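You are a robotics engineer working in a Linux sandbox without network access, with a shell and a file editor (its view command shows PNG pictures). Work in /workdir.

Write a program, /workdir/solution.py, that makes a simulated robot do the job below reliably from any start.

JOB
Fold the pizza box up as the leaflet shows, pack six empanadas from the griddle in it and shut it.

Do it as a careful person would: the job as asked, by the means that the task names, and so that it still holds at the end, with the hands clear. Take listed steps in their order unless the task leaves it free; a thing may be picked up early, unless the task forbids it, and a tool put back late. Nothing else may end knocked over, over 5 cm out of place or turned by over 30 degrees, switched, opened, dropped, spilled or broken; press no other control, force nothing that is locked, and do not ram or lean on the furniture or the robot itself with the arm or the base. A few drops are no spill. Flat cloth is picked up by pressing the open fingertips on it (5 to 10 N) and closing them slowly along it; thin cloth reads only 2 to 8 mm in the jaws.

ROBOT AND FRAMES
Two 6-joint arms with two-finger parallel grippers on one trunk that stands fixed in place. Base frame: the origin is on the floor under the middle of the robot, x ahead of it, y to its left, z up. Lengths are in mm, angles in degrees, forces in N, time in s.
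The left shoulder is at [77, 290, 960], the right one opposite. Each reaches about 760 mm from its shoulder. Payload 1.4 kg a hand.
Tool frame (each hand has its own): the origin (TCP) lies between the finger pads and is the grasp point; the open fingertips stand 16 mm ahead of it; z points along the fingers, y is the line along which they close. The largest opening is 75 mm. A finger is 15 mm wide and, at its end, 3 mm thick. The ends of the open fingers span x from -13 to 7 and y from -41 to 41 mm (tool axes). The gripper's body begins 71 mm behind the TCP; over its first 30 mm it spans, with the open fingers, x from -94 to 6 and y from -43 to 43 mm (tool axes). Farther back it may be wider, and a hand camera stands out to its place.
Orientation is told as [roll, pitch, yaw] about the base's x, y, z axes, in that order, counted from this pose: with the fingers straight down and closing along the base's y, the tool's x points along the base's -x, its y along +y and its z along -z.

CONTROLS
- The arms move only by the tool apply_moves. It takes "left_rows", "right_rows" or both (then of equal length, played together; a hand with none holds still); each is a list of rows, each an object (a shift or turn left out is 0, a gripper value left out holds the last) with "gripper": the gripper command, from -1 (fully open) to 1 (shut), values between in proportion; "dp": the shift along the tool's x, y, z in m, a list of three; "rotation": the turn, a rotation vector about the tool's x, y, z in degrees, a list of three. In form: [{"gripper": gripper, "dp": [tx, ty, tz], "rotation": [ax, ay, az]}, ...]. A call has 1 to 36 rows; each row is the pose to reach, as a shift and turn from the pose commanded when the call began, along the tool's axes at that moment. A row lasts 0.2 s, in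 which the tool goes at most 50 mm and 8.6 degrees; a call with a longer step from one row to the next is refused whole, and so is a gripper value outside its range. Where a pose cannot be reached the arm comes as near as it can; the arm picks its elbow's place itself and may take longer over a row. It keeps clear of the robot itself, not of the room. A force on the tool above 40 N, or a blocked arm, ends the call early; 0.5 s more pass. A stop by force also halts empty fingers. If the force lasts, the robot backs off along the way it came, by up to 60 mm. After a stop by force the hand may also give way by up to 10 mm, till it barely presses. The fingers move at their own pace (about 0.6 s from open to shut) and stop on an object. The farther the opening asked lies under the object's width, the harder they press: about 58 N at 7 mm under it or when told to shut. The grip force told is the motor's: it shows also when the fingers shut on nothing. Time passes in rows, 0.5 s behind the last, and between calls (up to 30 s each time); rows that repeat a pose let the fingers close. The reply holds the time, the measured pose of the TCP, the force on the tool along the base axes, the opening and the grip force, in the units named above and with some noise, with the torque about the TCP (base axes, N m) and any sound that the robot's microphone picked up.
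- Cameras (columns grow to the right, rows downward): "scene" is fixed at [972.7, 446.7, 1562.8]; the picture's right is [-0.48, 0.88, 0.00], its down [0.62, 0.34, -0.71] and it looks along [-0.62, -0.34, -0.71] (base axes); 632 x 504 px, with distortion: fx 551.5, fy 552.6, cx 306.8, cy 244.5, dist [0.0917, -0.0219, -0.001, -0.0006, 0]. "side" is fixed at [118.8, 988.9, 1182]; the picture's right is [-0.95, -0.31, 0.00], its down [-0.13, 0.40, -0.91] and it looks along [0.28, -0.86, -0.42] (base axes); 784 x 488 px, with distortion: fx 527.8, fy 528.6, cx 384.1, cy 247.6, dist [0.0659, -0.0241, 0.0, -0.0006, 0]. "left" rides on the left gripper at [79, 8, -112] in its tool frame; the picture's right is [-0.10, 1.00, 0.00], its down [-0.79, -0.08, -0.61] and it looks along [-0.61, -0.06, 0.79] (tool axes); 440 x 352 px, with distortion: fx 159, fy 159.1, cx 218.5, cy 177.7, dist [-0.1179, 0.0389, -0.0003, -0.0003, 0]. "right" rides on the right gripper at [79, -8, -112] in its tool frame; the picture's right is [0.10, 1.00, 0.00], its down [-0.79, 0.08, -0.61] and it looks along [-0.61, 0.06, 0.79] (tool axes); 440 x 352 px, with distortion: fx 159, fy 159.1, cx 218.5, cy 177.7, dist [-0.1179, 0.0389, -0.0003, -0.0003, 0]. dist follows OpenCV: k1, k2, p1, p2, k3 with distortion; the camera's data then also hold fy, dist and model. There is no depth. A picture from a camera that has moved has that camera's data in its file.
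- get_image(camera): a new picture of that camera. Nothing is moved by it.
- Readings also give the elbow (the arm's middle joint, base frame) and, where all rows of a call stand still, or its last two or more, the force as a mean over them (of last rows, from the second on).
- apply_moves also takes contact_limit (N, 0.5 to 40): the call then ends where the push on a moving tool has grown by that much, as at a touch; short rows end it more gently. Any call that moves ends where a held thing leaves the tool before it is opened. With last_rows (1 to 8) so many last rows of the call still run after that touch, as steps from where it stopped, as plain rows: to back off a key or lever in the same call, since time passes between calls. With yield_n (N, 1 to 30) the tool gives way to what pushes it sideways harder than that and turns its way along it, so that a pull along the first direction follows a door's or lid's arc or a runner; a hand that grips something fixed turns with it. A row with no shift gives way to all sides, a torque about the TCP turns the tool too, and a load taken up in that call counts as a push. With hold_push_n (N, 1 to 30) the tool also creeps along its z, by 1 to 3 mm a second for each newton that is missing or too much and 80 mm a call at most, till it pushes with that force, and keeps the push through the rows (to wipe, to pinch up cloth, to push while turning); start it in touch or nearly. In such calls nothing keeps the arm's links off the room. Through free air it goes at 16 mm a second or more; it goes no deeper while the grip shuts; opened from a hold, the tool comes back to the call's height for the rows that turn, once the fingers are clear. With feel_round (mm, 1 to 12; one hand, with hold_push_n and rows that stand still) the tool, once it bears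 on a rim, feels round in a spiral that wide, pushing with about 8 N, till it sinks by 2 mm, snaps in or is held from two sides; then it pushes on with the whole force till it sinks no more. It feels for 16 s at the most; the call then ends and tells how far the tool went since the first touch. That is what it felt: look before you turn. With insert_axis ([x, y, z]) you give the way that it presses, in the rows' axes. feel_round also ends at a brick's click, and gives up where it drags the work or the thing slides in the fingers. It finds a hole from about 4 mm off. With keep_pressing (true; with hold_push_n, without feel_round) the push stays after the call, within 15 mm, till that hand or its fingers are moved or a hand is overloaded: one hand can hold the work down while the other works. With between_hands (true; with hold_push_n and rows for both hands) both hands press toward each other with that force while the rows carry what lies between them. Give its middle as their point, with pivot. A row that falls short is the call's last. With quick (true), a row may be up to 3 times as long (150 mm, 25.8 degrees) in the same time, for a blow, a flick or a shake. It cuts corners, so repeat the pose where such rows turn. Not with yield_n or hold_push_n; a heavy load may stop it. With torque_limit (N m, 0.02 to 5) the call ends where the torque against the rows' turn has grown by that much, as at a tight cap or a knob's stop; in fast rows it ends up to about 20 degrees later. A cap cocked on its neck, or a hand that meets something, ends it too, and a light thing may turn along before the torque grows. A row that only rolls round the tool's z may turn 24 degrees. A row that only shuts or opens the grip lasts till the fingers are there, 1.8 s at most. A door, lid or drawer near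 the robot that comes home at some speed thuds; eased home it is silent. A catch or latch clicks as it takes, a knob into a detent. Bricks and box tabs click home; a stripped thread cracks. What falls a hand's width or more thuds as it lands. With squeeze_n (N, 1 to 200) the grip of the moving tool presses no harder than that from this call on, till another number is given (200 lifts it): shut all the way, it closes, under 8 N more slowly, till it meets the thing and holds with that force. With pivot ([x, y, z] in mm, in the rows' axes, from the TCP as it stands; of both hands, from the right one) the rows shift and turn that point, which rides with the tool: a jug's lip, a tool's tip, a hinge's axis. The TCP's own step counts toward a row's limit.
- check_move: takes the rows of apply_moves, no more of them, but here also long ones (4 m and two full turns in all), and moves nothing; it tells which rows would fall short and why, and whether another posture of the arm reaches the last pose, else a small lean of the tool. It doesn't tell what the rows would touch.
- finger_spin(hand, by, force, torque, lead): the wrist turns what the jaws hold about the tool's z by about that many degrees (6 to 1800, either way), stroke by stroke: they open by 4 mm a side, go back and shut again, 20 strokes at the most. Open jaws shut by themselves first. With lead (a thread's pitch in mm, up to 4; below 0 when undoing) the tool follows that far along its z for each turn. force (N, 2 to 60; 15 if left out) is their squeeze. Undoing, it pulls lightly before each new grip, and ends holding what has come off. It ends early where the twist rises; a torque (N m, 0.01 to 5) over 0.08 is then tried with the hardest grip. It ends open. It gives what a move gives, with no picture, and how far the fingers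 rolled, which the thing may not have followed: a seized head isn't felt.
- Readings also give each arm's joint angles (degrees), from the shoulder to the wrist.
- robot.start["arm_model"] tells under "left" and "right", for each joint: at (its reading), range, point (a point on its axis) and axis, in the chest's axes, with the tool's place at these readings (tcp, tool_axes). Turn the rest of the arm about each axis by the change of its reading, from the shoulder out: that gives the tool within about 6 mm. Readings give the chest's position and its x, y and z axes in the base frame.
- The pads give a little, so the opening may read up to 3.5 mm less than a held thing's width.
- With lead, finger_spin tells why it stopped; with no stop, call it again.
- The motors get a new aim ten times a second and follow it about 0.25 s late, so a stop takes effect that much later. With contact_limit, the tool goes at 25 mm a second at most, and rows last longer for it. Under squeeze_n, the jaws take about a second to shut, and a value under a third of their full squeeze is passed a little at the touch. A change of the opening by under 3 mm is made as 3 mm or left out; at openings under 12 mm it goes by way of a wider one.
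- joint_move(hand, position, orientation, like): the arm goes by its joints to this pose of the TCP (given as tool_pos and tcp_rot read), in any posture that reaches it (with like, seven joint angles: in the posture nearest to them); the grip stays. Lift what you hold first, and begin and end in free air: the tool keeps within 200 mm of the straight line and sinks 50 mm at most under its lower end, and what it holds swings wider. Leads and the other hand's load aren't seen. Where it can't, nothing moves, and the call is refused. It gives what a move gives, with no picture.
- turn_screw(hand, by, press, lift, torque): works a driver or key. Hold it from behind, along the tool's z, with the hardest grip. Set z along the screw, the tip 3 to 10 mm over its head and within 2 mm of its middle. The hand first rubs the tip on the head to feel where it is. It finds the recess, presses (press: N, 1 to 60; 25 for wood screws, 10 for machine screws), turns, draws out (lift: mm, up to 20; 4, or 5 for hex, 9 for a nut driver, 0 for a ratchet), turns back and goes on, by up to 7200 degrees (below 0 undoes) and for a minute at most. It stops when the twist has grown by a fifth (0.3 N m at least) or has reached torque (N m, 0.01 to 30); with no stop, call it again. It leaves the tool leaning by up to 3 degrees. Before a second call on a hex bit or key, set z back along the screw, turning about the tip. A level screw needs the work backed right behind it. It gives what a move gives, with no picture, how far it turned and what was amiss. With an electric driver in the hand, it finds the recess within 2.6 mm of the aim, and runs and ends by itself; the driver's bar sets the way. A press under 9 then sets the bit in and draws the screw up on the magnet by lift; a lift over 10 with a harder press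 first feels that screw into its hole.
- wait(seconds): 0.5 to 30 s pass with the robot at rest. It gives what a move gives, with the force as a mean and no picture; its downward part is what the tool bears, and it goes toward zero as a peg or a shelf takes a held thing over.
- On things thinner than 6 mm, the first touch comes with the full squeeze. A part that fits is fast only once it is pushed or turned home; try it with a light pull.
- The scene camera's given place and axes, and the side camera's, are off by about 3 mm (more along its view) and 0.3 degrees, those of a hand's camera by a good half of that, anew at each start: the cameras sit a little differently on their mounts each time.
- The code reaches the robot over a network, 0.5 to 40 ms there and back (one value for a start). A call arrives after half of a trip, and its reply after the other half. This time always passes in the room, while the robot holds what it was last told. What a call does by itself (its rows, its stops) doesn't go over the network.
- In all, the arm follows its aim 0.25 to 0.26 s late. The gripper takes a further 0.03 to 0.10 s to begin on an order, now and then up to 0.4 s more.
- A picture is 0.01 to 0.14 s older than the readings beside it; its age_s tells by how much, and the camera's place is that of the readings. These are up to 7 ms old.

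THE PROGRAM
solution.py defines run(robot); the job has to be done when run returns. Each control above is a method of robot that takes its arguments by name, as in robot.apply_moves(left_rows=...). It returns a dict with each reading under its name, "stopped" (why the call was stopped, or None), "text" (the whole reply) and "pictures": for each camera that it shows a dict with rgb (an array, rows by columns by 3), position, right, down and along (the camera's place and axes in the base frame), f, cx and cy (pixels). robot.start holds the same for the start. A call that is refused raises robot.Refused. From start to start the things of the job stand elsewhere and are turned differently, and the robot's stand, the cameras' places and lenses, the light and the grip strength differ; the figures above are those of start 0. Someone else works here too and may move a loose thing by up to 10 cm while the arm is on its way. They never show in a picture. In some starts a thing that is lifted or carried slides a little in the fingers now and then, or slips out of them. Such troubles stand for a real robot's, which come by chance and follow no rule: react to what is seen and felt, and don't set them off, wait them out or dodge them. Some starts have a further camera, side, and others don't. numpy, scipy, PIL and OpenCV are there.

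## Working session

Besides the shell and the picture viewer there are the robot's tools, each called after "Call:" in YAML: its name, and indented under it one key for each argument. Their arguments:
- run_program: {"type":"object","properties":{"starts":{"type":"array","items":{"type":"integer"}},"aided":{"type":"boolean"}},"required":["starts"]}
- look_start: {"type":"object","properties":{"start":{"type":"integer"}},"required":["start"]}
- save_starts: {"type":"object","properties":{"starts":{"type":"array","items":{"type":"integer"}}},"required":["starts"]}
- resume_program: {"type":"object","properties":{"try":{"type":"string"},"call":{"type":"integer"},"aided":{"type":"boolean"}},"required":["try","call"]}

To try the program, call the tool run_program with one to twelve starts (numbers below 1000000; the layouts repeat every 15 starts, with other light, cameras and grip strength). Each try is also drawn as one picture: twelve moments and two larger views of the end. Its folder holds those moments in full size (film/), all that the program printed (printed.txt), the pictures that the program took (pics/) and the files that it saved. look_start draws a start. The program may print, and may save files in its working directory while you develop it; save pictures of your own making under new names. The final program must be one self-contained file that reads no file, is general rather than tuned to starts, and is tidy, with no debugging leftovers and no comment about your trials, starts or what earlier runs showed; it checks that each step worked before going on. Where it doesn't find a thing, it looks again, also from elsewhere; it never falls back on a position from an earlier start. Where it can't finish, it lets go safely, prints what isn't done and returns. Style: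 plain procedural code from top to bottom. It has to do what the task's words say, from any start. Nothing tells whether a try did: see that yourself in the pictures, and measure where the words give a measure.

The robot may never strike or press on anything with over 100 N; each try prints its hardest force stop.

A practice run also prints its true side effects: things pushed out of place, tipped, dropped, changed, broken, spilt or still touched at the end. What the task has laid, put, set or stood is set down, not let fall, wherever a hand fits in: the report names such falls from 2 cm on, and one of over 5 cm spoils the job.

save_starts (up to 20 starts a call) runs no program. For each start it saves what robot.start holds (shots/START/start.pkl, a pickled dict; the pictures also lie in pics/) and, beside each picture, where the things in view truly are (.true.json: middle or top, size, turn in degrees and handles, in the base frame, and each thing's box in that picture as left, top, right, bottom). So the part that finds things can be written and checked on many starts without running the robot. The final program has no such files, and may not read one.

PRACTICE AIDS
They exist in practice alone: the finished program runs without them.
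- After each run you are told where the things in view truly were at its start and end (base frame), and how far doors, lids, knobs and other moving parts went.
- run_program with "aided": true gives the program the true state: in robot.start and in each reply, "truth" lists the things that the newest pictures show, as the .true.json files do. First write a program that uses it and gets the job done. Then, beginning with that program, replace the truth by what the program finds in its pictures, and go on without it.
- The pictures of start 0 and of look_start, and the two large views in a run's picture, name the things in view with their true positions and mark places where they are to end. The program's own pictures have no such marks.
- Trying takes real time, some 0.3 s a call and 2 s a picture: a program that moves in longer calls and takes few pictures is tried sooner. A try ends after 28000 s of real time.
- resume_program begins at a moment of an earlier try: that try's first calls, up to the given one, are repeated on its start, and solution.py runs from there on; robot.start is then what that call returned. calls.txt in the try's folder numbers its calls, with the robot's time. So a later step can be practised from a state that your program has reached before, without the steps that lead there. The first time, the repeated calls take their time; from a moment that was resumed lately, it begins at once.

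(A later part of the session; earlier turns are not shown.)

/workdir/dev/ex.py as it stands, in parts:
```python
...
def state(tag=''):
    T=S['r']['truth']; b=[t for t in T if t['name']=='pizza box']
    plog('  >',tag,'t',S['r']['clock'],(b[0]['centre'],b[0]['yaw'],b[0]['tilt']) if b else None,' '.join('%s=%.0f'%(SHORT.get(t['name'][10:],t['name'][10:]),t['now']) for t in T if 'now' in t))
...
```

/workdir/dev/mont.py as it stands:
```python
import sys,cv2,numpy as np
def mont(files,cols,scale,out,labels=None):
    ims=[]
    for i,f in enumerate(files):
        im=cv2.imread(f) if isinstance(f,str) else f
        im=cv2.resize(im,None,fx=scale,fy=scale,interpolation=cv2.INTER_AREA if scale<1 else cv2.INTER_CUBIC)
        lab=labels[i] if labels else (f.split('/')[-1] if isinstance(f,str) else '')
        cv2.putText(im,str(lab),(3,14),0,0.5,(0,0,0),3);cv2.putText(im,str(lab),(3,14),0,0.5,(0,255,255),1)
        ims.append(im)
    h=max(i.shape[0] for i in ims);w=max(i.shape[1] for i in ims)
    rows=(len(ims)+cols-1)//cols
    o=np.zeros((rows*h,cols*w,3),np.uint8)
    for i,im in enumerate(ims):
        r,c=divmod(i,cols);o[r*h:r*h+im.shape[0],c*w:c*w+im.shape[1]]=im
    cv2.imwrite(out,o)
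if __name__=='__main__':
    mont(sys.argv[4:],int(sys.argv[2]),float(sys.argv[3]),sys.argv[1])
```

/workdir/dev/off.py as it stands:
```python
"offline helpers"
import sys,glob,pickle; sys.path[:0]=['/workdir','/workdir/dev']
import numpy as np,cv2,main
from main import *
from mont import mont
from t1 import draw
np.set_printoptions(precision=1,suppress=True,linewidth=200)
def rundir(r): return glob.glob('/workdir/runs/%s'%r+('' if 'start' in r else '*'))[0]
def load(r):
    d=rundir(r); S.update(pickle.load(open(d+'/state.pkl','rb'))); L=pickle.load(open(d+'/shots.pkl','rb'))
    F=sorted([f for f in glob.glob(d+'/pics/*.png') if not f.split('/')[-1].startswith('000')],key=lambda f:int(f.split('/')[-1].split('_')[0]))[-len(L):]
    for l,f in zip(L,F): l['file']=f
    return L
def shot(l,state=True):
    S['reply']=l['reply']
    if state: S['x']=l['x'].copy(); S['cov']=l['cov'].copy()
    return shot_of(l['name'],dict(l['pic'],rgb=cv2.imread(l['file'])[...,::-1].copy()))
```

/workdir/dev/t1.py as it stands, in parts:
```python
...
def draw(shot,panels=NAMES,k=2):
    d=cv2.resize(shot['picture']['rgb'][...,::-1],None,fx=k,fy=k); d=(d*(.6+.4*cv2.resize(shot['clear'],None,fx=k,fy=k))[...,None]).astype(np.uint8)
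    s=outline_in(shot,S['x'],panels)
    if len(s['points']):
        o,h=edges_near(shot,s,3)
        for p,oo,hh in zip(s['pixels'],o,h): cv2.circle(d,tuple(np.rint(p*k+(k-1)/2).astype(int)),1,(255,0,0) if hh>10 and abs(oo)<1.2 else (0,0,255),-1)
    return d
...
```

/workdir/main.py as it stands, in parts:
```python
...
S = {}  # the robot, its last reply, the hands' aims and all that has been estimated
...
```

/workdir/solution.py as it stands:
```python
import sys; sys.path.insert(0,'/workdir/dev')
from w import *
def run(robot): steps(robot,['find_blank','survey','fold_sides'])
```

```bash
cd /workdir/dev; cat > t4.py <<'E'
from off import *
r=sys.argv[1]; ns=[int(a) for a in sys.argv[2].split(',')]; L=load(r); ims=[]; lab=[]
for i,l in enumerate(L):
    if l['n'] in ns:
        s=shot(l)
        if len(sys.argv)<4:
            later=[m for m in L[i:] if not np.allclose(m['x'],l['x'])]
            if later: S['x']=later[0]['x'].copy()
            else: S['x']=pickle.load(open(rundir(r)+'/state.pkl','rb'))['x']
        ims.append(cv2.resize(draw(s),(880,704))); lab.append('%d %s'%(l['n'],l['name']))
mont(ims,min(len(ims),2 if len(ims)<5 else 3),.7 if len(ims)<5 else .58,'/workdir/dev/out/a.png',lab)
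E
python3 t4.py 097_start5 112,114,123,125
```

```text
(no output)
```

View /workdir/dev/out/a.png

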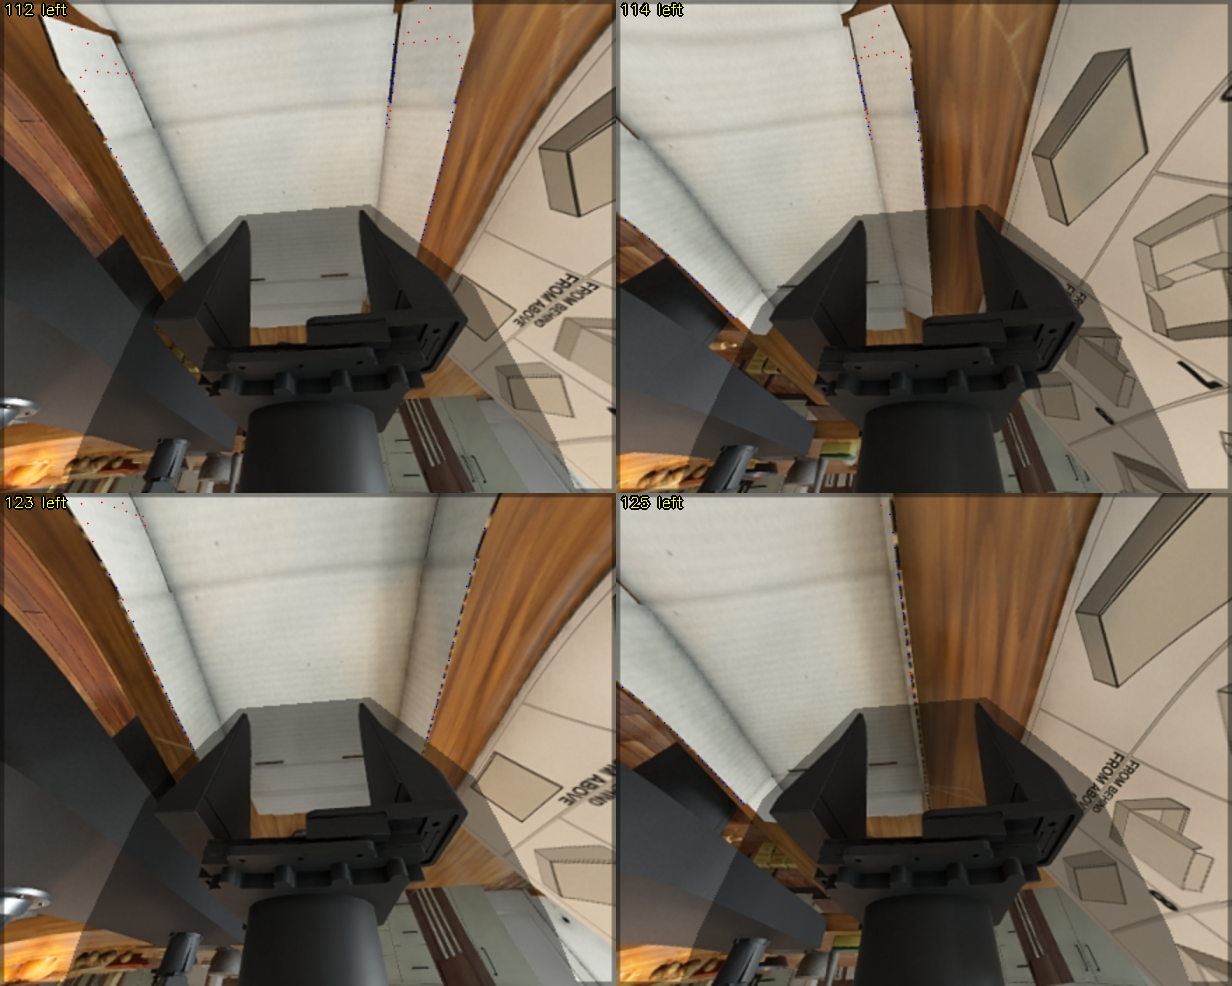

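```bash
cd /workdir; for r in 053 056 060 065 066 073 088 093; do echo "--- $r"; grep -v '^import\|^from' runs/${r}_start6/solution.py | cut -c1-260; done
```

```text
--- 053
def run(robot):
    begin(robot,'rfe2'); h='left'
    try:
        mv(h,([0,40,120],ori(0),75))
        hold2(h,(10,55),12,0,w=75)
        ear2('right',-1,-1,leanR('right',[-100,-130,30],10,-30),top=148); mv('right',([-60,-200,120],ori(20,20),0)); letgo2(h); mark('fe3')
        mv(h,([100,50,120],ori(-90),30))
        hold2('right',(-25,-140),36,50,F=22,w=0)
        hingelift(28,60); letgo2('right'); mv(h,([10,55,110],ori(0),75))
        hold2(h,(10,55),12,0,w=75); mark('hl')
        sweep()
    except Far: pass
    save()
--- 056
def run(robot):
    begin(robot,'fe3'); h='left'
    try:
        mv(h,([0,80,120],ori(45),0))
        hold2('right',(-10,-127),36,50,F=16,w=0)
        nudge(FL['LS']); mv(h,([0,80,120],ori(0),0),([100,50,120],ori(-90),30))
        hingelift(30,60); mark('hl')
        sweep()
    except Far: pass
    save()
--- 060
def run(robot):
    begin(robot,'roll'); h='left'
    try:
        lock(); mark('locked')
    except Far: pass
    save()
--- 065
def show(t):
    angle(''); plog(t,'FW %.1f WT %.1f IW %.1f'%tuple(ANG[k] for k in('front wall','wall top','inner wall')),[l for l in S['r']['text'].split('\n') if 'sound' in l or 'click' in l or 'hear' in l])
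def run(robot):
    begin(robot,'clicked'); h='left'; setbox()
    try:
        R=ori(-90)
        for u in(55,-40):
            mv(h,(FP(6,90,u),R,0),squeeze_n=200); mv(h,(FP(6,62,u),R,0),(FP(6,53,u),R,0),step=8,tag='land'); show('land')
            for D in(8,14,20,26):
                mv(h,*[(FP(6,54,u),R,0,0,None,D*Z)]*6,tag=D); show(D)
            mv(h,(FP(6,54,u),R,0),(FP(6,90,u),R,0)); wait(3); show('rest')
        snap('left'); snap('side'); mark('pressed')
    except Far: pass
    save()
--- 066
def run(robot):
    begin(robot,'clicked'); h='left'; setbox()
    try:
        R=ori(-90); u=55
        mv('right',([-60,-400,200],ori(0),75))
        mv(h,(FP(6,90,u),R,0),squeeze_n=200); mv(h,(FP(6,62,u),R,0),(FP(6,53,u),R,0),step=8,tag='land')
        mv(h,*[(FP(6,54,u),R,0,0,None,D*Z) for D in(8,14,20,26,26,26,26)],tag='pressed')
        mv(h,(FP(6,54,u),R,0),(FP(6,110,u),R,0)); mv(h,([97,250,110],R,60)); snap(h); wait(.5,'front'); mark('front')
        wing(FL['RW']); mv(h,([0,300,110],ori(0),60)); wing(FL['LF']); mv(h,([-97,250,110],ori(-90),60)); wing(FL['LW']); mark('wings')
    except Far: pass
    save()
--- 073
def run(robot):
    begin(robot,'wings2'); h='left'
    try:
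        holdfront()
        ear2(h,1,1,leanR(h,[70,100,26],10,0),top=158); ear2(h,-1,1,ori(60),top=158); dropfront(); mv(h,([0,300,200],ori(0),40)); mark('ears')
        E=sorted([dict(centre=[x,y,757],yaw=a) for x,y,a in((358,-203,-6),(460,-205,5),(359,-125,3),(563,-207,-3),(462,-127,-4),(565,-129,4))],key=lambda e:e['centre'][0])
        for e,uv in zip(E,[(u,v) for v in(56,4,-48) for u in(44,-44)]): pack1(e,uv)
        holdfront(); mark('packed')
        liftlid(); mark('lifted')
    except Far: pass
    save()
--- 088
def run(robot):
    begin(robot,'squeezed')
    uncrease(); mark('springy')
    holdfront(); liftlid(); raiselid(b=max(8,angle('back wall')-4))
    stopfront(); ajar(); mark('ajar')
    tuck()
--- 093
def run(robot):
    begin(robot,'springy')
    packall(); mark('packed2')
    stopfront(); liftlid(top=85,T=-1,p=-28); mark('lifted')
    raiselid(b=20,u=5); ajar(u=5); mark('ajar')
    tuck()
```

```bash
cd /workdir; for r in 046 051 052 061 062 064; do echo "--- $r"; grep -v '^import\|^from' runs/${r}_start6/solution.py | cut -c1-260; done; cut -c1-170 runs/056_start6/log.txt | tail -32; cut -c1-170 runs/060_start6/log.txt; cut -c1-170 runs/062_start6/log.txt
```

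```text
--- 046
def run(robot):
    begin(robot,'plough'); h='left'
    try:
        for a in((25,22),(35,32),(48,42),(60,52),(70,62),(78,75),(84,90),(88,105)): plog(a,*push(*a,33))
        roll(p=-32)
    except Far: pass
    save()
--- 051
def run(robot):
    begin(robot,'sides'); h='left'
    try:
        mv(h,([60,60,110],ori(-90),75))
        hold2('right',(0,-145),25,90,F=16)
        f=FL['RS']; O,o,r=f.O,f.o,36
        T=lambda t: f.P(r*cos(t)+1.5*sin(t),1.5+r*sin(t)-1.5*cos(t)); N=lambda t: -f.d*sin(t)-Z*cos(t)
        def bend(top,F,dw):
            mv(h,(f.P(34,75),O(0),75,o),(f.P(34,33),O(0),75,o),step=20)
            mv(h,*[(T(t),O(0),75,o,None,N(t)*F*min(1,(t-70)/50)) for t in np.linspace(85,top,9)],tag='bent'); snap(h)
            wait(dw,'dwell %d'%dw)
            mv(h,*[(T(t),O(0),75,o) for t in(130,110,90)],(f.P(30,r+5),O(0),75,o),(f.P(30,80),O(0),75,o),step=15); snap(h); wait(.5,'rest'); wait(10,'rest10')
        bend(112,5,30); bend(145,7,1); bend(145,7,30); bend(175,16,3)
    except Far: pass
    save()
--- 052
def run(robot):
    begin(robot,'sides'); h='left'
    try:
        mv(h,([0,20,120],ori(0),75))
        place(h,392,210,0,D=10)
        mv(h,([0,100,120],ori(-45),75))
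        hold2('right',(0,-140),28,45,F=22,w=0)
        FL['RS'].e[1]=65
        bend(FL['RS']); mv(h,([0,100,120],ori(0),75)); bend(FL['LS']); mark('s2')
        mv(h,([0,140,120],ori(0),0))
        ear2(h,1,1,leanR(h,[100,135,30],15,0)); mv(h,([0,140,120],ori(0),0)); ear2(h,-1,1,ori(60)); letgo2('right'); mark('be2')
        mv(h,([60,20,120],ori(-60),0))
        hold2('right',(-60,-185),25,90,F=14)
        ear2(h,1,-1,leanR(h,[100,-135,30],24,-70)); mv(h,([80,40,120],ori(-30),0))
        letgo2('right'); mv('right',([-100,-400,200],ori(60),75)); mark('rfe2')
        mv(h,([0,-120,110],FL['IW'].O(0),75))
        crack5(FL['IW'],top=33,dw=6); mark('iw2')
        mv(h,([0,40,120],ori(0),75))
        hold2(h,(10,55),12,0,w=75)
        ear2('right',-1,-1,leanR('right',[-100,-120,30],25,90)); mv('right',([-60,-200,120],ori(30,20),75)); mark('fe2')
    except Far: pass
    save()
--- 061
def run(robot):
    begin(robot,'locked'); h='right'; R=ori(0,0,-28)
    try:
        mv(h,(FP(10,100,-10),R,0)); cmd[h]=pose(S['r'],h)
        R=leanR(h,[-10,-98,55],25,80)
        mv(h,(FP(3,80,-10),R,0)); mv(h,(FP(3,58,-10),R,0),step=8,tag='on')
        for F in(4,8,14,20,26): mv(h,(FP(3,56,-10),R,0,0,None,F*Z),step=8,tag='F%d'%F)
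        mv(h,(FP(3,58,-10),R,0),(FP(3,110,-10),R,0),step=12,tag='off'); snap(h); snap('side'); mark('clicked')
    except Far: pass
    save()
--- 062
def show(t):
    angle(''); plog(t,'FW %.1f WT %.1f IW %.1f'%tuple(ANG[k] for k in('front wall','wall top','inner wall')),S['r']['right_gripper_width'],S['r']['right_grasp_force'],[l for l in S['r']['text'].split('\n') if 'sound' in l or 'click' in l or 'hear' in l])
def run(robot):
    begin(robot,'locked'); h='right'; R=ori(0,0,-28); u=-10
    try:
        mv(h,(FP(10,100,-10),R,30)); cmd[h]=pose(S['r'],h)
        mv(h,(FP(4,70,u),R,30)); mv(h,(FP(4,9,u),R,30),step=12,tag='in'); show('in')
        for sq in(12,25,200,30,20,12,7):
            mv(h,*[(FP(3.3,9,u),R,8,0,1)]*6,squeeze_n=sq); show(sq)
        mv(h,*[(FP(3.3,9,u),R,30)]*3,tag='open'); show('open'); mv(h,(FP(3.3,100,u),R,30)); snap(h); snap('side'); mark('clicked')
    except Far: pass
    save()
--- 064
def show(t):
    angle(''); plog(t,'FW %.1f WT %.1f IW %.1f'%tuple(ANG[k] for k in('front wall','wall top','inner wall')),S['r']['right_gripper_width'],S['r']['right_grasp_force'],[l for l in S['r']['text'].split('\n') if 'sound' in l or 'click' in l or 'hear' in l])
def run(robot):
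    begin(robot,'locked'); h='right'; R=ori(0,0,-28); u=-10
    try:
        mv(h,(FP(10,100,-10),R,30)); cmd[h]=pose(S['r'],h)
        P=np.array([101.5,60,20]); RL=ori(-90); mv('left',(P,RL,3,0,1),*[(P,RL,40)]*3,(P+[0,0,90],RL,40))
        mv(h,(FP(4,80,u),R,30)); mv(h,(FP(4,12,u),R,30),step=12,tag='in'); show('in')
        for sq in(12,12,16,16,16,20,20,20,24,24,24,28,28,32,32,40,200):
            mv(h,*[(FP(3.3,12,u),R,8,0,1,min(sq,20)*Z)]*12,squeeze_n=sq); show(sq)
            if ANG['wall top']>80: break
        mv(h,*[(FP(3.3,11,u),R,30)]*3,tag='open'); show('open')
        mv(h,(FP(3.3,100,u),R,30),([-60,-300,200],ori(30),75)); mv('left',([0,-20,70],ori(-90,0,0),75)); snap('left'); mark('clicked')
    except Far: pass
    save()
nudged: l [-104   61   38] F[ 6 -1 -2] w0/44.9 GAP26 box=395,209,742/6/0 LS=92
rest: LS=82
--- hingelift
grip: l [101  60  20] F[ 6 -2  0] w2/25.3 RS=91
up: l [95 41 92][98 41 93] F[ 15 -13   7] w4/24.9 GAP31 box=391,201,788/8/25 FW=23 WT=2 RS=89 RFE=81 BW=-3
dw: GAP30 RFE=82
down: l [98 56 47] F[-3  0  1] w2/22.5 box=393,208,759/7/10 FW=10 WT=1 RS=91 RFE=81
pressed: l [98 57 19] F[  6  -1 -20] w2/58.0 box=394,206,741/6/0 FW=8 RFE=79 BW=0
MARK hl /056_start6 142
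--- sweep
in: r [  -9 -205    5] F[ 1  3 -3] w0/41.6 
45: r [  -9 -172   64] F[4 5 3] w0/41.6 box=393,207,742/6/0 IW=9 WT=10 RS=90 FW=35 RFE=86
58/10 e[1 3 2] lag[ 1 -1 -1 -2 -2  1]: r [  -9 -145   85] F[0 3 4] w0/41.5 box=393,207,741/6/0 IW=7 WT=8 FW=58 RFE=88
72/10 e[0 1 0] lag[ 1  0 -1 -1 -2  1]: r [ -10 -126   92] F[-1  2  2] w0/41.4 IW=6 WT=7 FW=72 RFE=89
88/12 e[-3  2  6] lag[ 1  0  0  0 -1  1]: r [ -12 -108   90][-13 -97 101] F[ 4  6 -1] w15/0.0 FW=90 LFE=90 RFE=90
90/30 e[-3 -2  0] lag[ 1  1  0  1 -1  0]: r [ -13 -107   71][-13 -85  92] F[ 4  7 -5] w30/0.0 IW=13 WT=17 FW=91 LFE=92
: 
90/50 e[-3 -2  1] lag[1 2 0 3 0 0]: r [ -13 -104   55][-13 -73  83] F[ 6  9 -7] w42/0.2 WT=37 LFE=94 RFE=91
: RFE=92
90/70 e[-1 -3  2] lag[ 1  3  1  4  1 -1]: r [ -11 -105   45][-11 -65  73] F[  4   7 -10] w48/2.7 WT=54 LFE=98
: 
90/90 e[ 0 -5 -9] lag[ 0  3  1  4  2 -1]: r [ -11 -106   24][-10 -64  47] F[ 2  3 -7] w48/0.9 WT=92 FW=90 LFE=95 RFE=90 LS=90
: WT=95 IW=12 LFE=94
MARK roll /056_start6 168
phi105 e[ 0 -3 -6] lag[ 0  3  1  4  1 -1]: r [ -11 -107   24][-10 -66  42] F[ 9 10 -7] w44/1.2 WT=98 IW=15 RS=91 LFE=92
phi120 e[-2  0 -8] lag[1 3 1 4 0 0]: r [ -12 -104   20][-12 -66  31] F[ 2  3 -6] w40/0.7 IW=33 WT=97 LFE=91
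phi135 e[-3  1 -6] lag[ 1  3  1  2 -2  0]: r [ -13 -103   19][-13 -69  26] F[ 5  8 -5] w34/2.1 GAP38 IW=42 WT=98
phi150 e[-2  0 -4] lag[ 1  2  0 -1 -3  0]: r [ -12 -101   20][-12 -75  23] F[ 7 12 -4] w26/3.2 GAP31 IW=56 LFE=90
phi165 e[-1  4  0] lag[ 1  1 -1 -2 -3  1]: r [ -12 -101   22][-11 -79  22] F[-1  4 -3] w22/15.7 GAP24 IW=62 WT=97
shut: r [ -11 -102   22][-11 -84  22] F[-6 -5 -3] w18/47.7 GAP26 box=393,208,741/6/0 IW=81 FW=89 WT=84
open: r [  -8 -113   23][ -8 -73  24] F[-7 -9 -1] w40/0.2 GAP26 IW=64 FW=88 LFE=89
rest: GAP38 IW=40 WT=56 FW=52 LFE=86 RFE=88
110: r [ -13 -101   31][-13 -53  32] F[ 4 10 -5] w48/0.6 GAP25 IW=23 WT=98 RS=91 LFE=92
   (left the tool, row 5)
135: r [ -12 -103   26][-12 -62  24] F[  5  12 -11] w41/1.6 GAP19 IW=38 LFE=90
low: r [ -11 -102   18][-11 -71  17] F[  8  15 -16] w31/2.5 GAP18 IW=53
low: r [ -13 -103    7][-13 -72   6] F[  5  11 -17] w31/2.0 GAP15 IW=56
shut: r [  -9 -101   13][ -8 -93  13] F[-4 -2 -2] w8/57.2 GAP23 box=393,209,743/6/1 IW=110 WT=70 LS=88
open: r [   7 -116   41][  8 -81  41] F[ 7 10 -7] w34/0.0 GAP34 box=393,209,741/6/0 IW=109
rest: IW=108
MARK locked /060_start6 181
in: r [ -10 -112   11][-10 -82  11] F[-6 -9 -1] w30/0.1 GAP22 
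in FW 89.8 WT 69.8 IW 108.2 30.4 0.1 []
12 FW 89.9 WT 69.5 IW 109.0 10.3 8.9 []
25 FW 90.0 WT 70.2 IW 109.9 8.8 23.8 []
200 FW 90.0 WT 70.2 IW 109.9 8.8 24.4 []
30 FW 90.0 WT 70.2 IW 109.9 8.6 40.7 []
20 FW 90.0 WT 70.2 IW 109.9 8.6 41.0 []
12 FW 90.0 WT 70.2 IW 109.9 8.6 40.1 []
7 FW 90.0 WT 70.2 IW 109.9 8.6 40.4 []
open: r [ -10 -113    9][-10 -83   9] F[-1 -1  0] w30/0.1 GAP23 IW=109
open FW 89.8 WT 69.7 IW 108.7 29.5 0.1 []
MARK clicked /062_start6 195
```

```bash
cd /workdir; cut -c1-150 runs/052_start6/log.txt | grep -A45 'MARK s2' | head -48;  cut -c1-150 runs/053_start6/log.txt | head -10; cut -c1-150 runs/073_start6/log.txt | head -14;  cut -c1-170 runs/064_start6/log.txt
```

```text
MARK s2 /052_start6 80
===== right back ear 81.0
in: l [139 137  30] F[-11   0  -1] w0/26.8 
half: l [ 91 132  35] F[-5 -3  1] w0/26.9 box=394,205,745/6/2 RBE=26 FW=2 BW=-4
top: l [82 91 36] F[-3 -3 -1] w0/27.4 box=394,205,743/6/1 RBE=131 FW=0 BW=-1 RS=88
rest: box=394,205,742/6/0 RBE=74 BW=0
===== left back ear 81.7
in: l [-139  136   28] F[-5 -1  0] w0/27.6 
half: l [-78 125  33] F[ 4 -2 -1] w0/27.5 LBE=53 LS=88
top: l [-80  78  31] F[-3 -3  0] w0/27.3 LBE=139 LS=76
rest: LBE=79
MARK be2 /052_start6 99
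held: r [ -72 -193    4] F[  3   1 -19] w0/44.4 box=395,206,742/6/0 RS=81
===== right front ear 81.2
in: l [ 146 -135   33] F[ 1 -1 -2] w0/26.9 
half: l [  87 -127   32] F[-10   4   1] w0/27.0 GAP35 RFE=55 RS=92
top: l [ 82 -74  34] F[-4  2  0] w0/27.4 box=393,207,742/7/0 RFE=140 RS=79
rest: RFE=79 RS=78
MARK rfe2 /052_start6 113
--- crack5 inner wall 18 4 13 33 3 16 0.0
land: l [ -21 -216    0][ -21 -141    2] F[-5  4 -6] w75/0.1 box=394,208,742/7/0
close: l [ -19 -208   -2][ -19 -140    1] F[ -1   4 -20] w68/15.7 box=394,206,742/7/0
crack: l [ -20 -189   22][ -20 -140    2] F[  0   3 -18] w53/0.1 box=395,208,742/7/0 WT=2 IW=-1
dwell: box=396,204,742/7/0
rest: box=395,207,742/7/0
MARK iw2 /052_start6 122
held: l [-2 22  4][-2 96  2] F[  2   0 -20] w74/0.1 box=395,207,741/7/0 LBE=78
===== left front ear 75.5
in: r [-129 -135   29] F[-3 -1 -1] w0/38.5 
half: r [ -89 -132   32] F[3 2 0] w0/39.3 box=396,207,742/7/0 LFE=29 LS=92
top: r [ -82 -115   34] F[ 9 18 -6] w0/39.1 box=396,208,741/7/0 LFE=80
rest: box=396,209,741/7/0 LFE=44 LS=82
MARK fe2 /052_start6 134
held: l [-1 20  4][-1 95  2] F[ -2   3 -20] w75/0.1 box=394,208,741/7/0
===== left front ear 75.5
in: r [-150 -137   30] F[ 0  3 -2] w0/41.4 
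half: r [ -77 -117   37] F[2 2 0] w0/41.2 LFE=58 LS=87
top: r [-87 -70  34] F[ 0  3 -1] w0/41.4 LFE=152 LS=73
rest: LFE=86
MARK fe3 /053_start6 126
held: r [ -37 -152    4] F[  4   4 -21] w0/42.1 box=394,208,742/7/0
--- hingelift
grip: l [97 62 22][100  62  22] F[-4  0 -2] w4/34.8 box=392,210,742/7/0 WT=1 FW=-1 RS=92
front held: r [ -35 -102   34][-35 -93  34] F[-1 -1 -5] w9/58.1 box=386,68,742/1/0 LFE=90 IW=90 FW=90 RS=89
===== right back ear 89.2
in: l [ 74 132  33] F[-6  2 -2] w0/40.9 
half: l [67 91 30] F[-3  0 -1] w0/40.8 box=386,68,742/0/0 RBE=121
top: l [82 73 33] F[-1 -1 -1] w0/41.1 RBE=171
rest: RBE=98 RFE=90
===== left back ear 89.7
in: l [-68 131  30] F[ 0  1 -2] w0/41.1 
half: l [-68  85  28] F[ 2 -2  0] w0/40.7 LBE=122
top: l [-85  69  26] F[-4  1  1] w0/40.8 GAP32 LBE=165
rest: box=386,67,742/0/0 LBE=95
MARK ears /073_start6 368
   (left the tool, row 4)
shut: r [ -25 -290    9][ -21 -251    9] F[ 0  0 -2] w39/0.4 FW=89 WT=89
in: r [ -10 -112   16][ -9 -82  16] F[ -8 -11  -2] w30/0.1 box=393,209,742/6/0 RS=90
in FW 89.8 WT 69.7 IW 108.4 30.4 0.1 []
12 FW 90.0 WT 73.1 IW 106.0 9.9 8.9 []
12 FW 89.9 WT 74.1 IW 105.0 9.9 8.7 []
16 FW 90.2 WT 74.4 IW 104.8 9.9 16.5 []
16 FW 90.2 WT 74.4 IW 104.8 9.9 16.2 []
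16 FW 90.2 WT 74.4 IW 104.8 9.9 16.3 []
20 FW 90.2 WT 74.6 IW 104.7 9.9 16.7 []
20 FW 90.2 WT 74.6 IW 104.7 9.9 16.5 []
20 FW 90.2 WT 74.7 IW 104.6 9.9 16.6 []
24 FW 90.1 WT 76.0 IW 104.3 9.0 19.7 []
24 FW 90.0 WT 76.1 IW 104.2 9.0 22.6 []
24 FW 90.0 WT 76.2 IW 104.1 9.0 23.2 []
28 FW 90.0 WT 76.2 IW 104.1 8.8 28.2 []
28 FW 90.0 WT 76.2 IW 104.1 8.8 28.2 []
32 FW 90.0 WT 76.3 IW 104.1 8.8 28.3 []
32 FW 89.9 WT 76.3 IW 104.0 8.8 27.9 []
40 FW 89.9 WT 76.3 IW 104.0 8.8 34.1 []
200 FW 89.8 WT 76.6 IW 103.8 8.6 58.0 []
open: r [ -14 -117   10][-14 -87   9] F[3 3 0] w30/0.1 box=393,206,742/6/0 IW=102 WT=77 RS=89 LS=89
open FW 89.6 WT 77.1 IW 101.9 29.5 0.1 []
MARK clicked /064_start6 206
```

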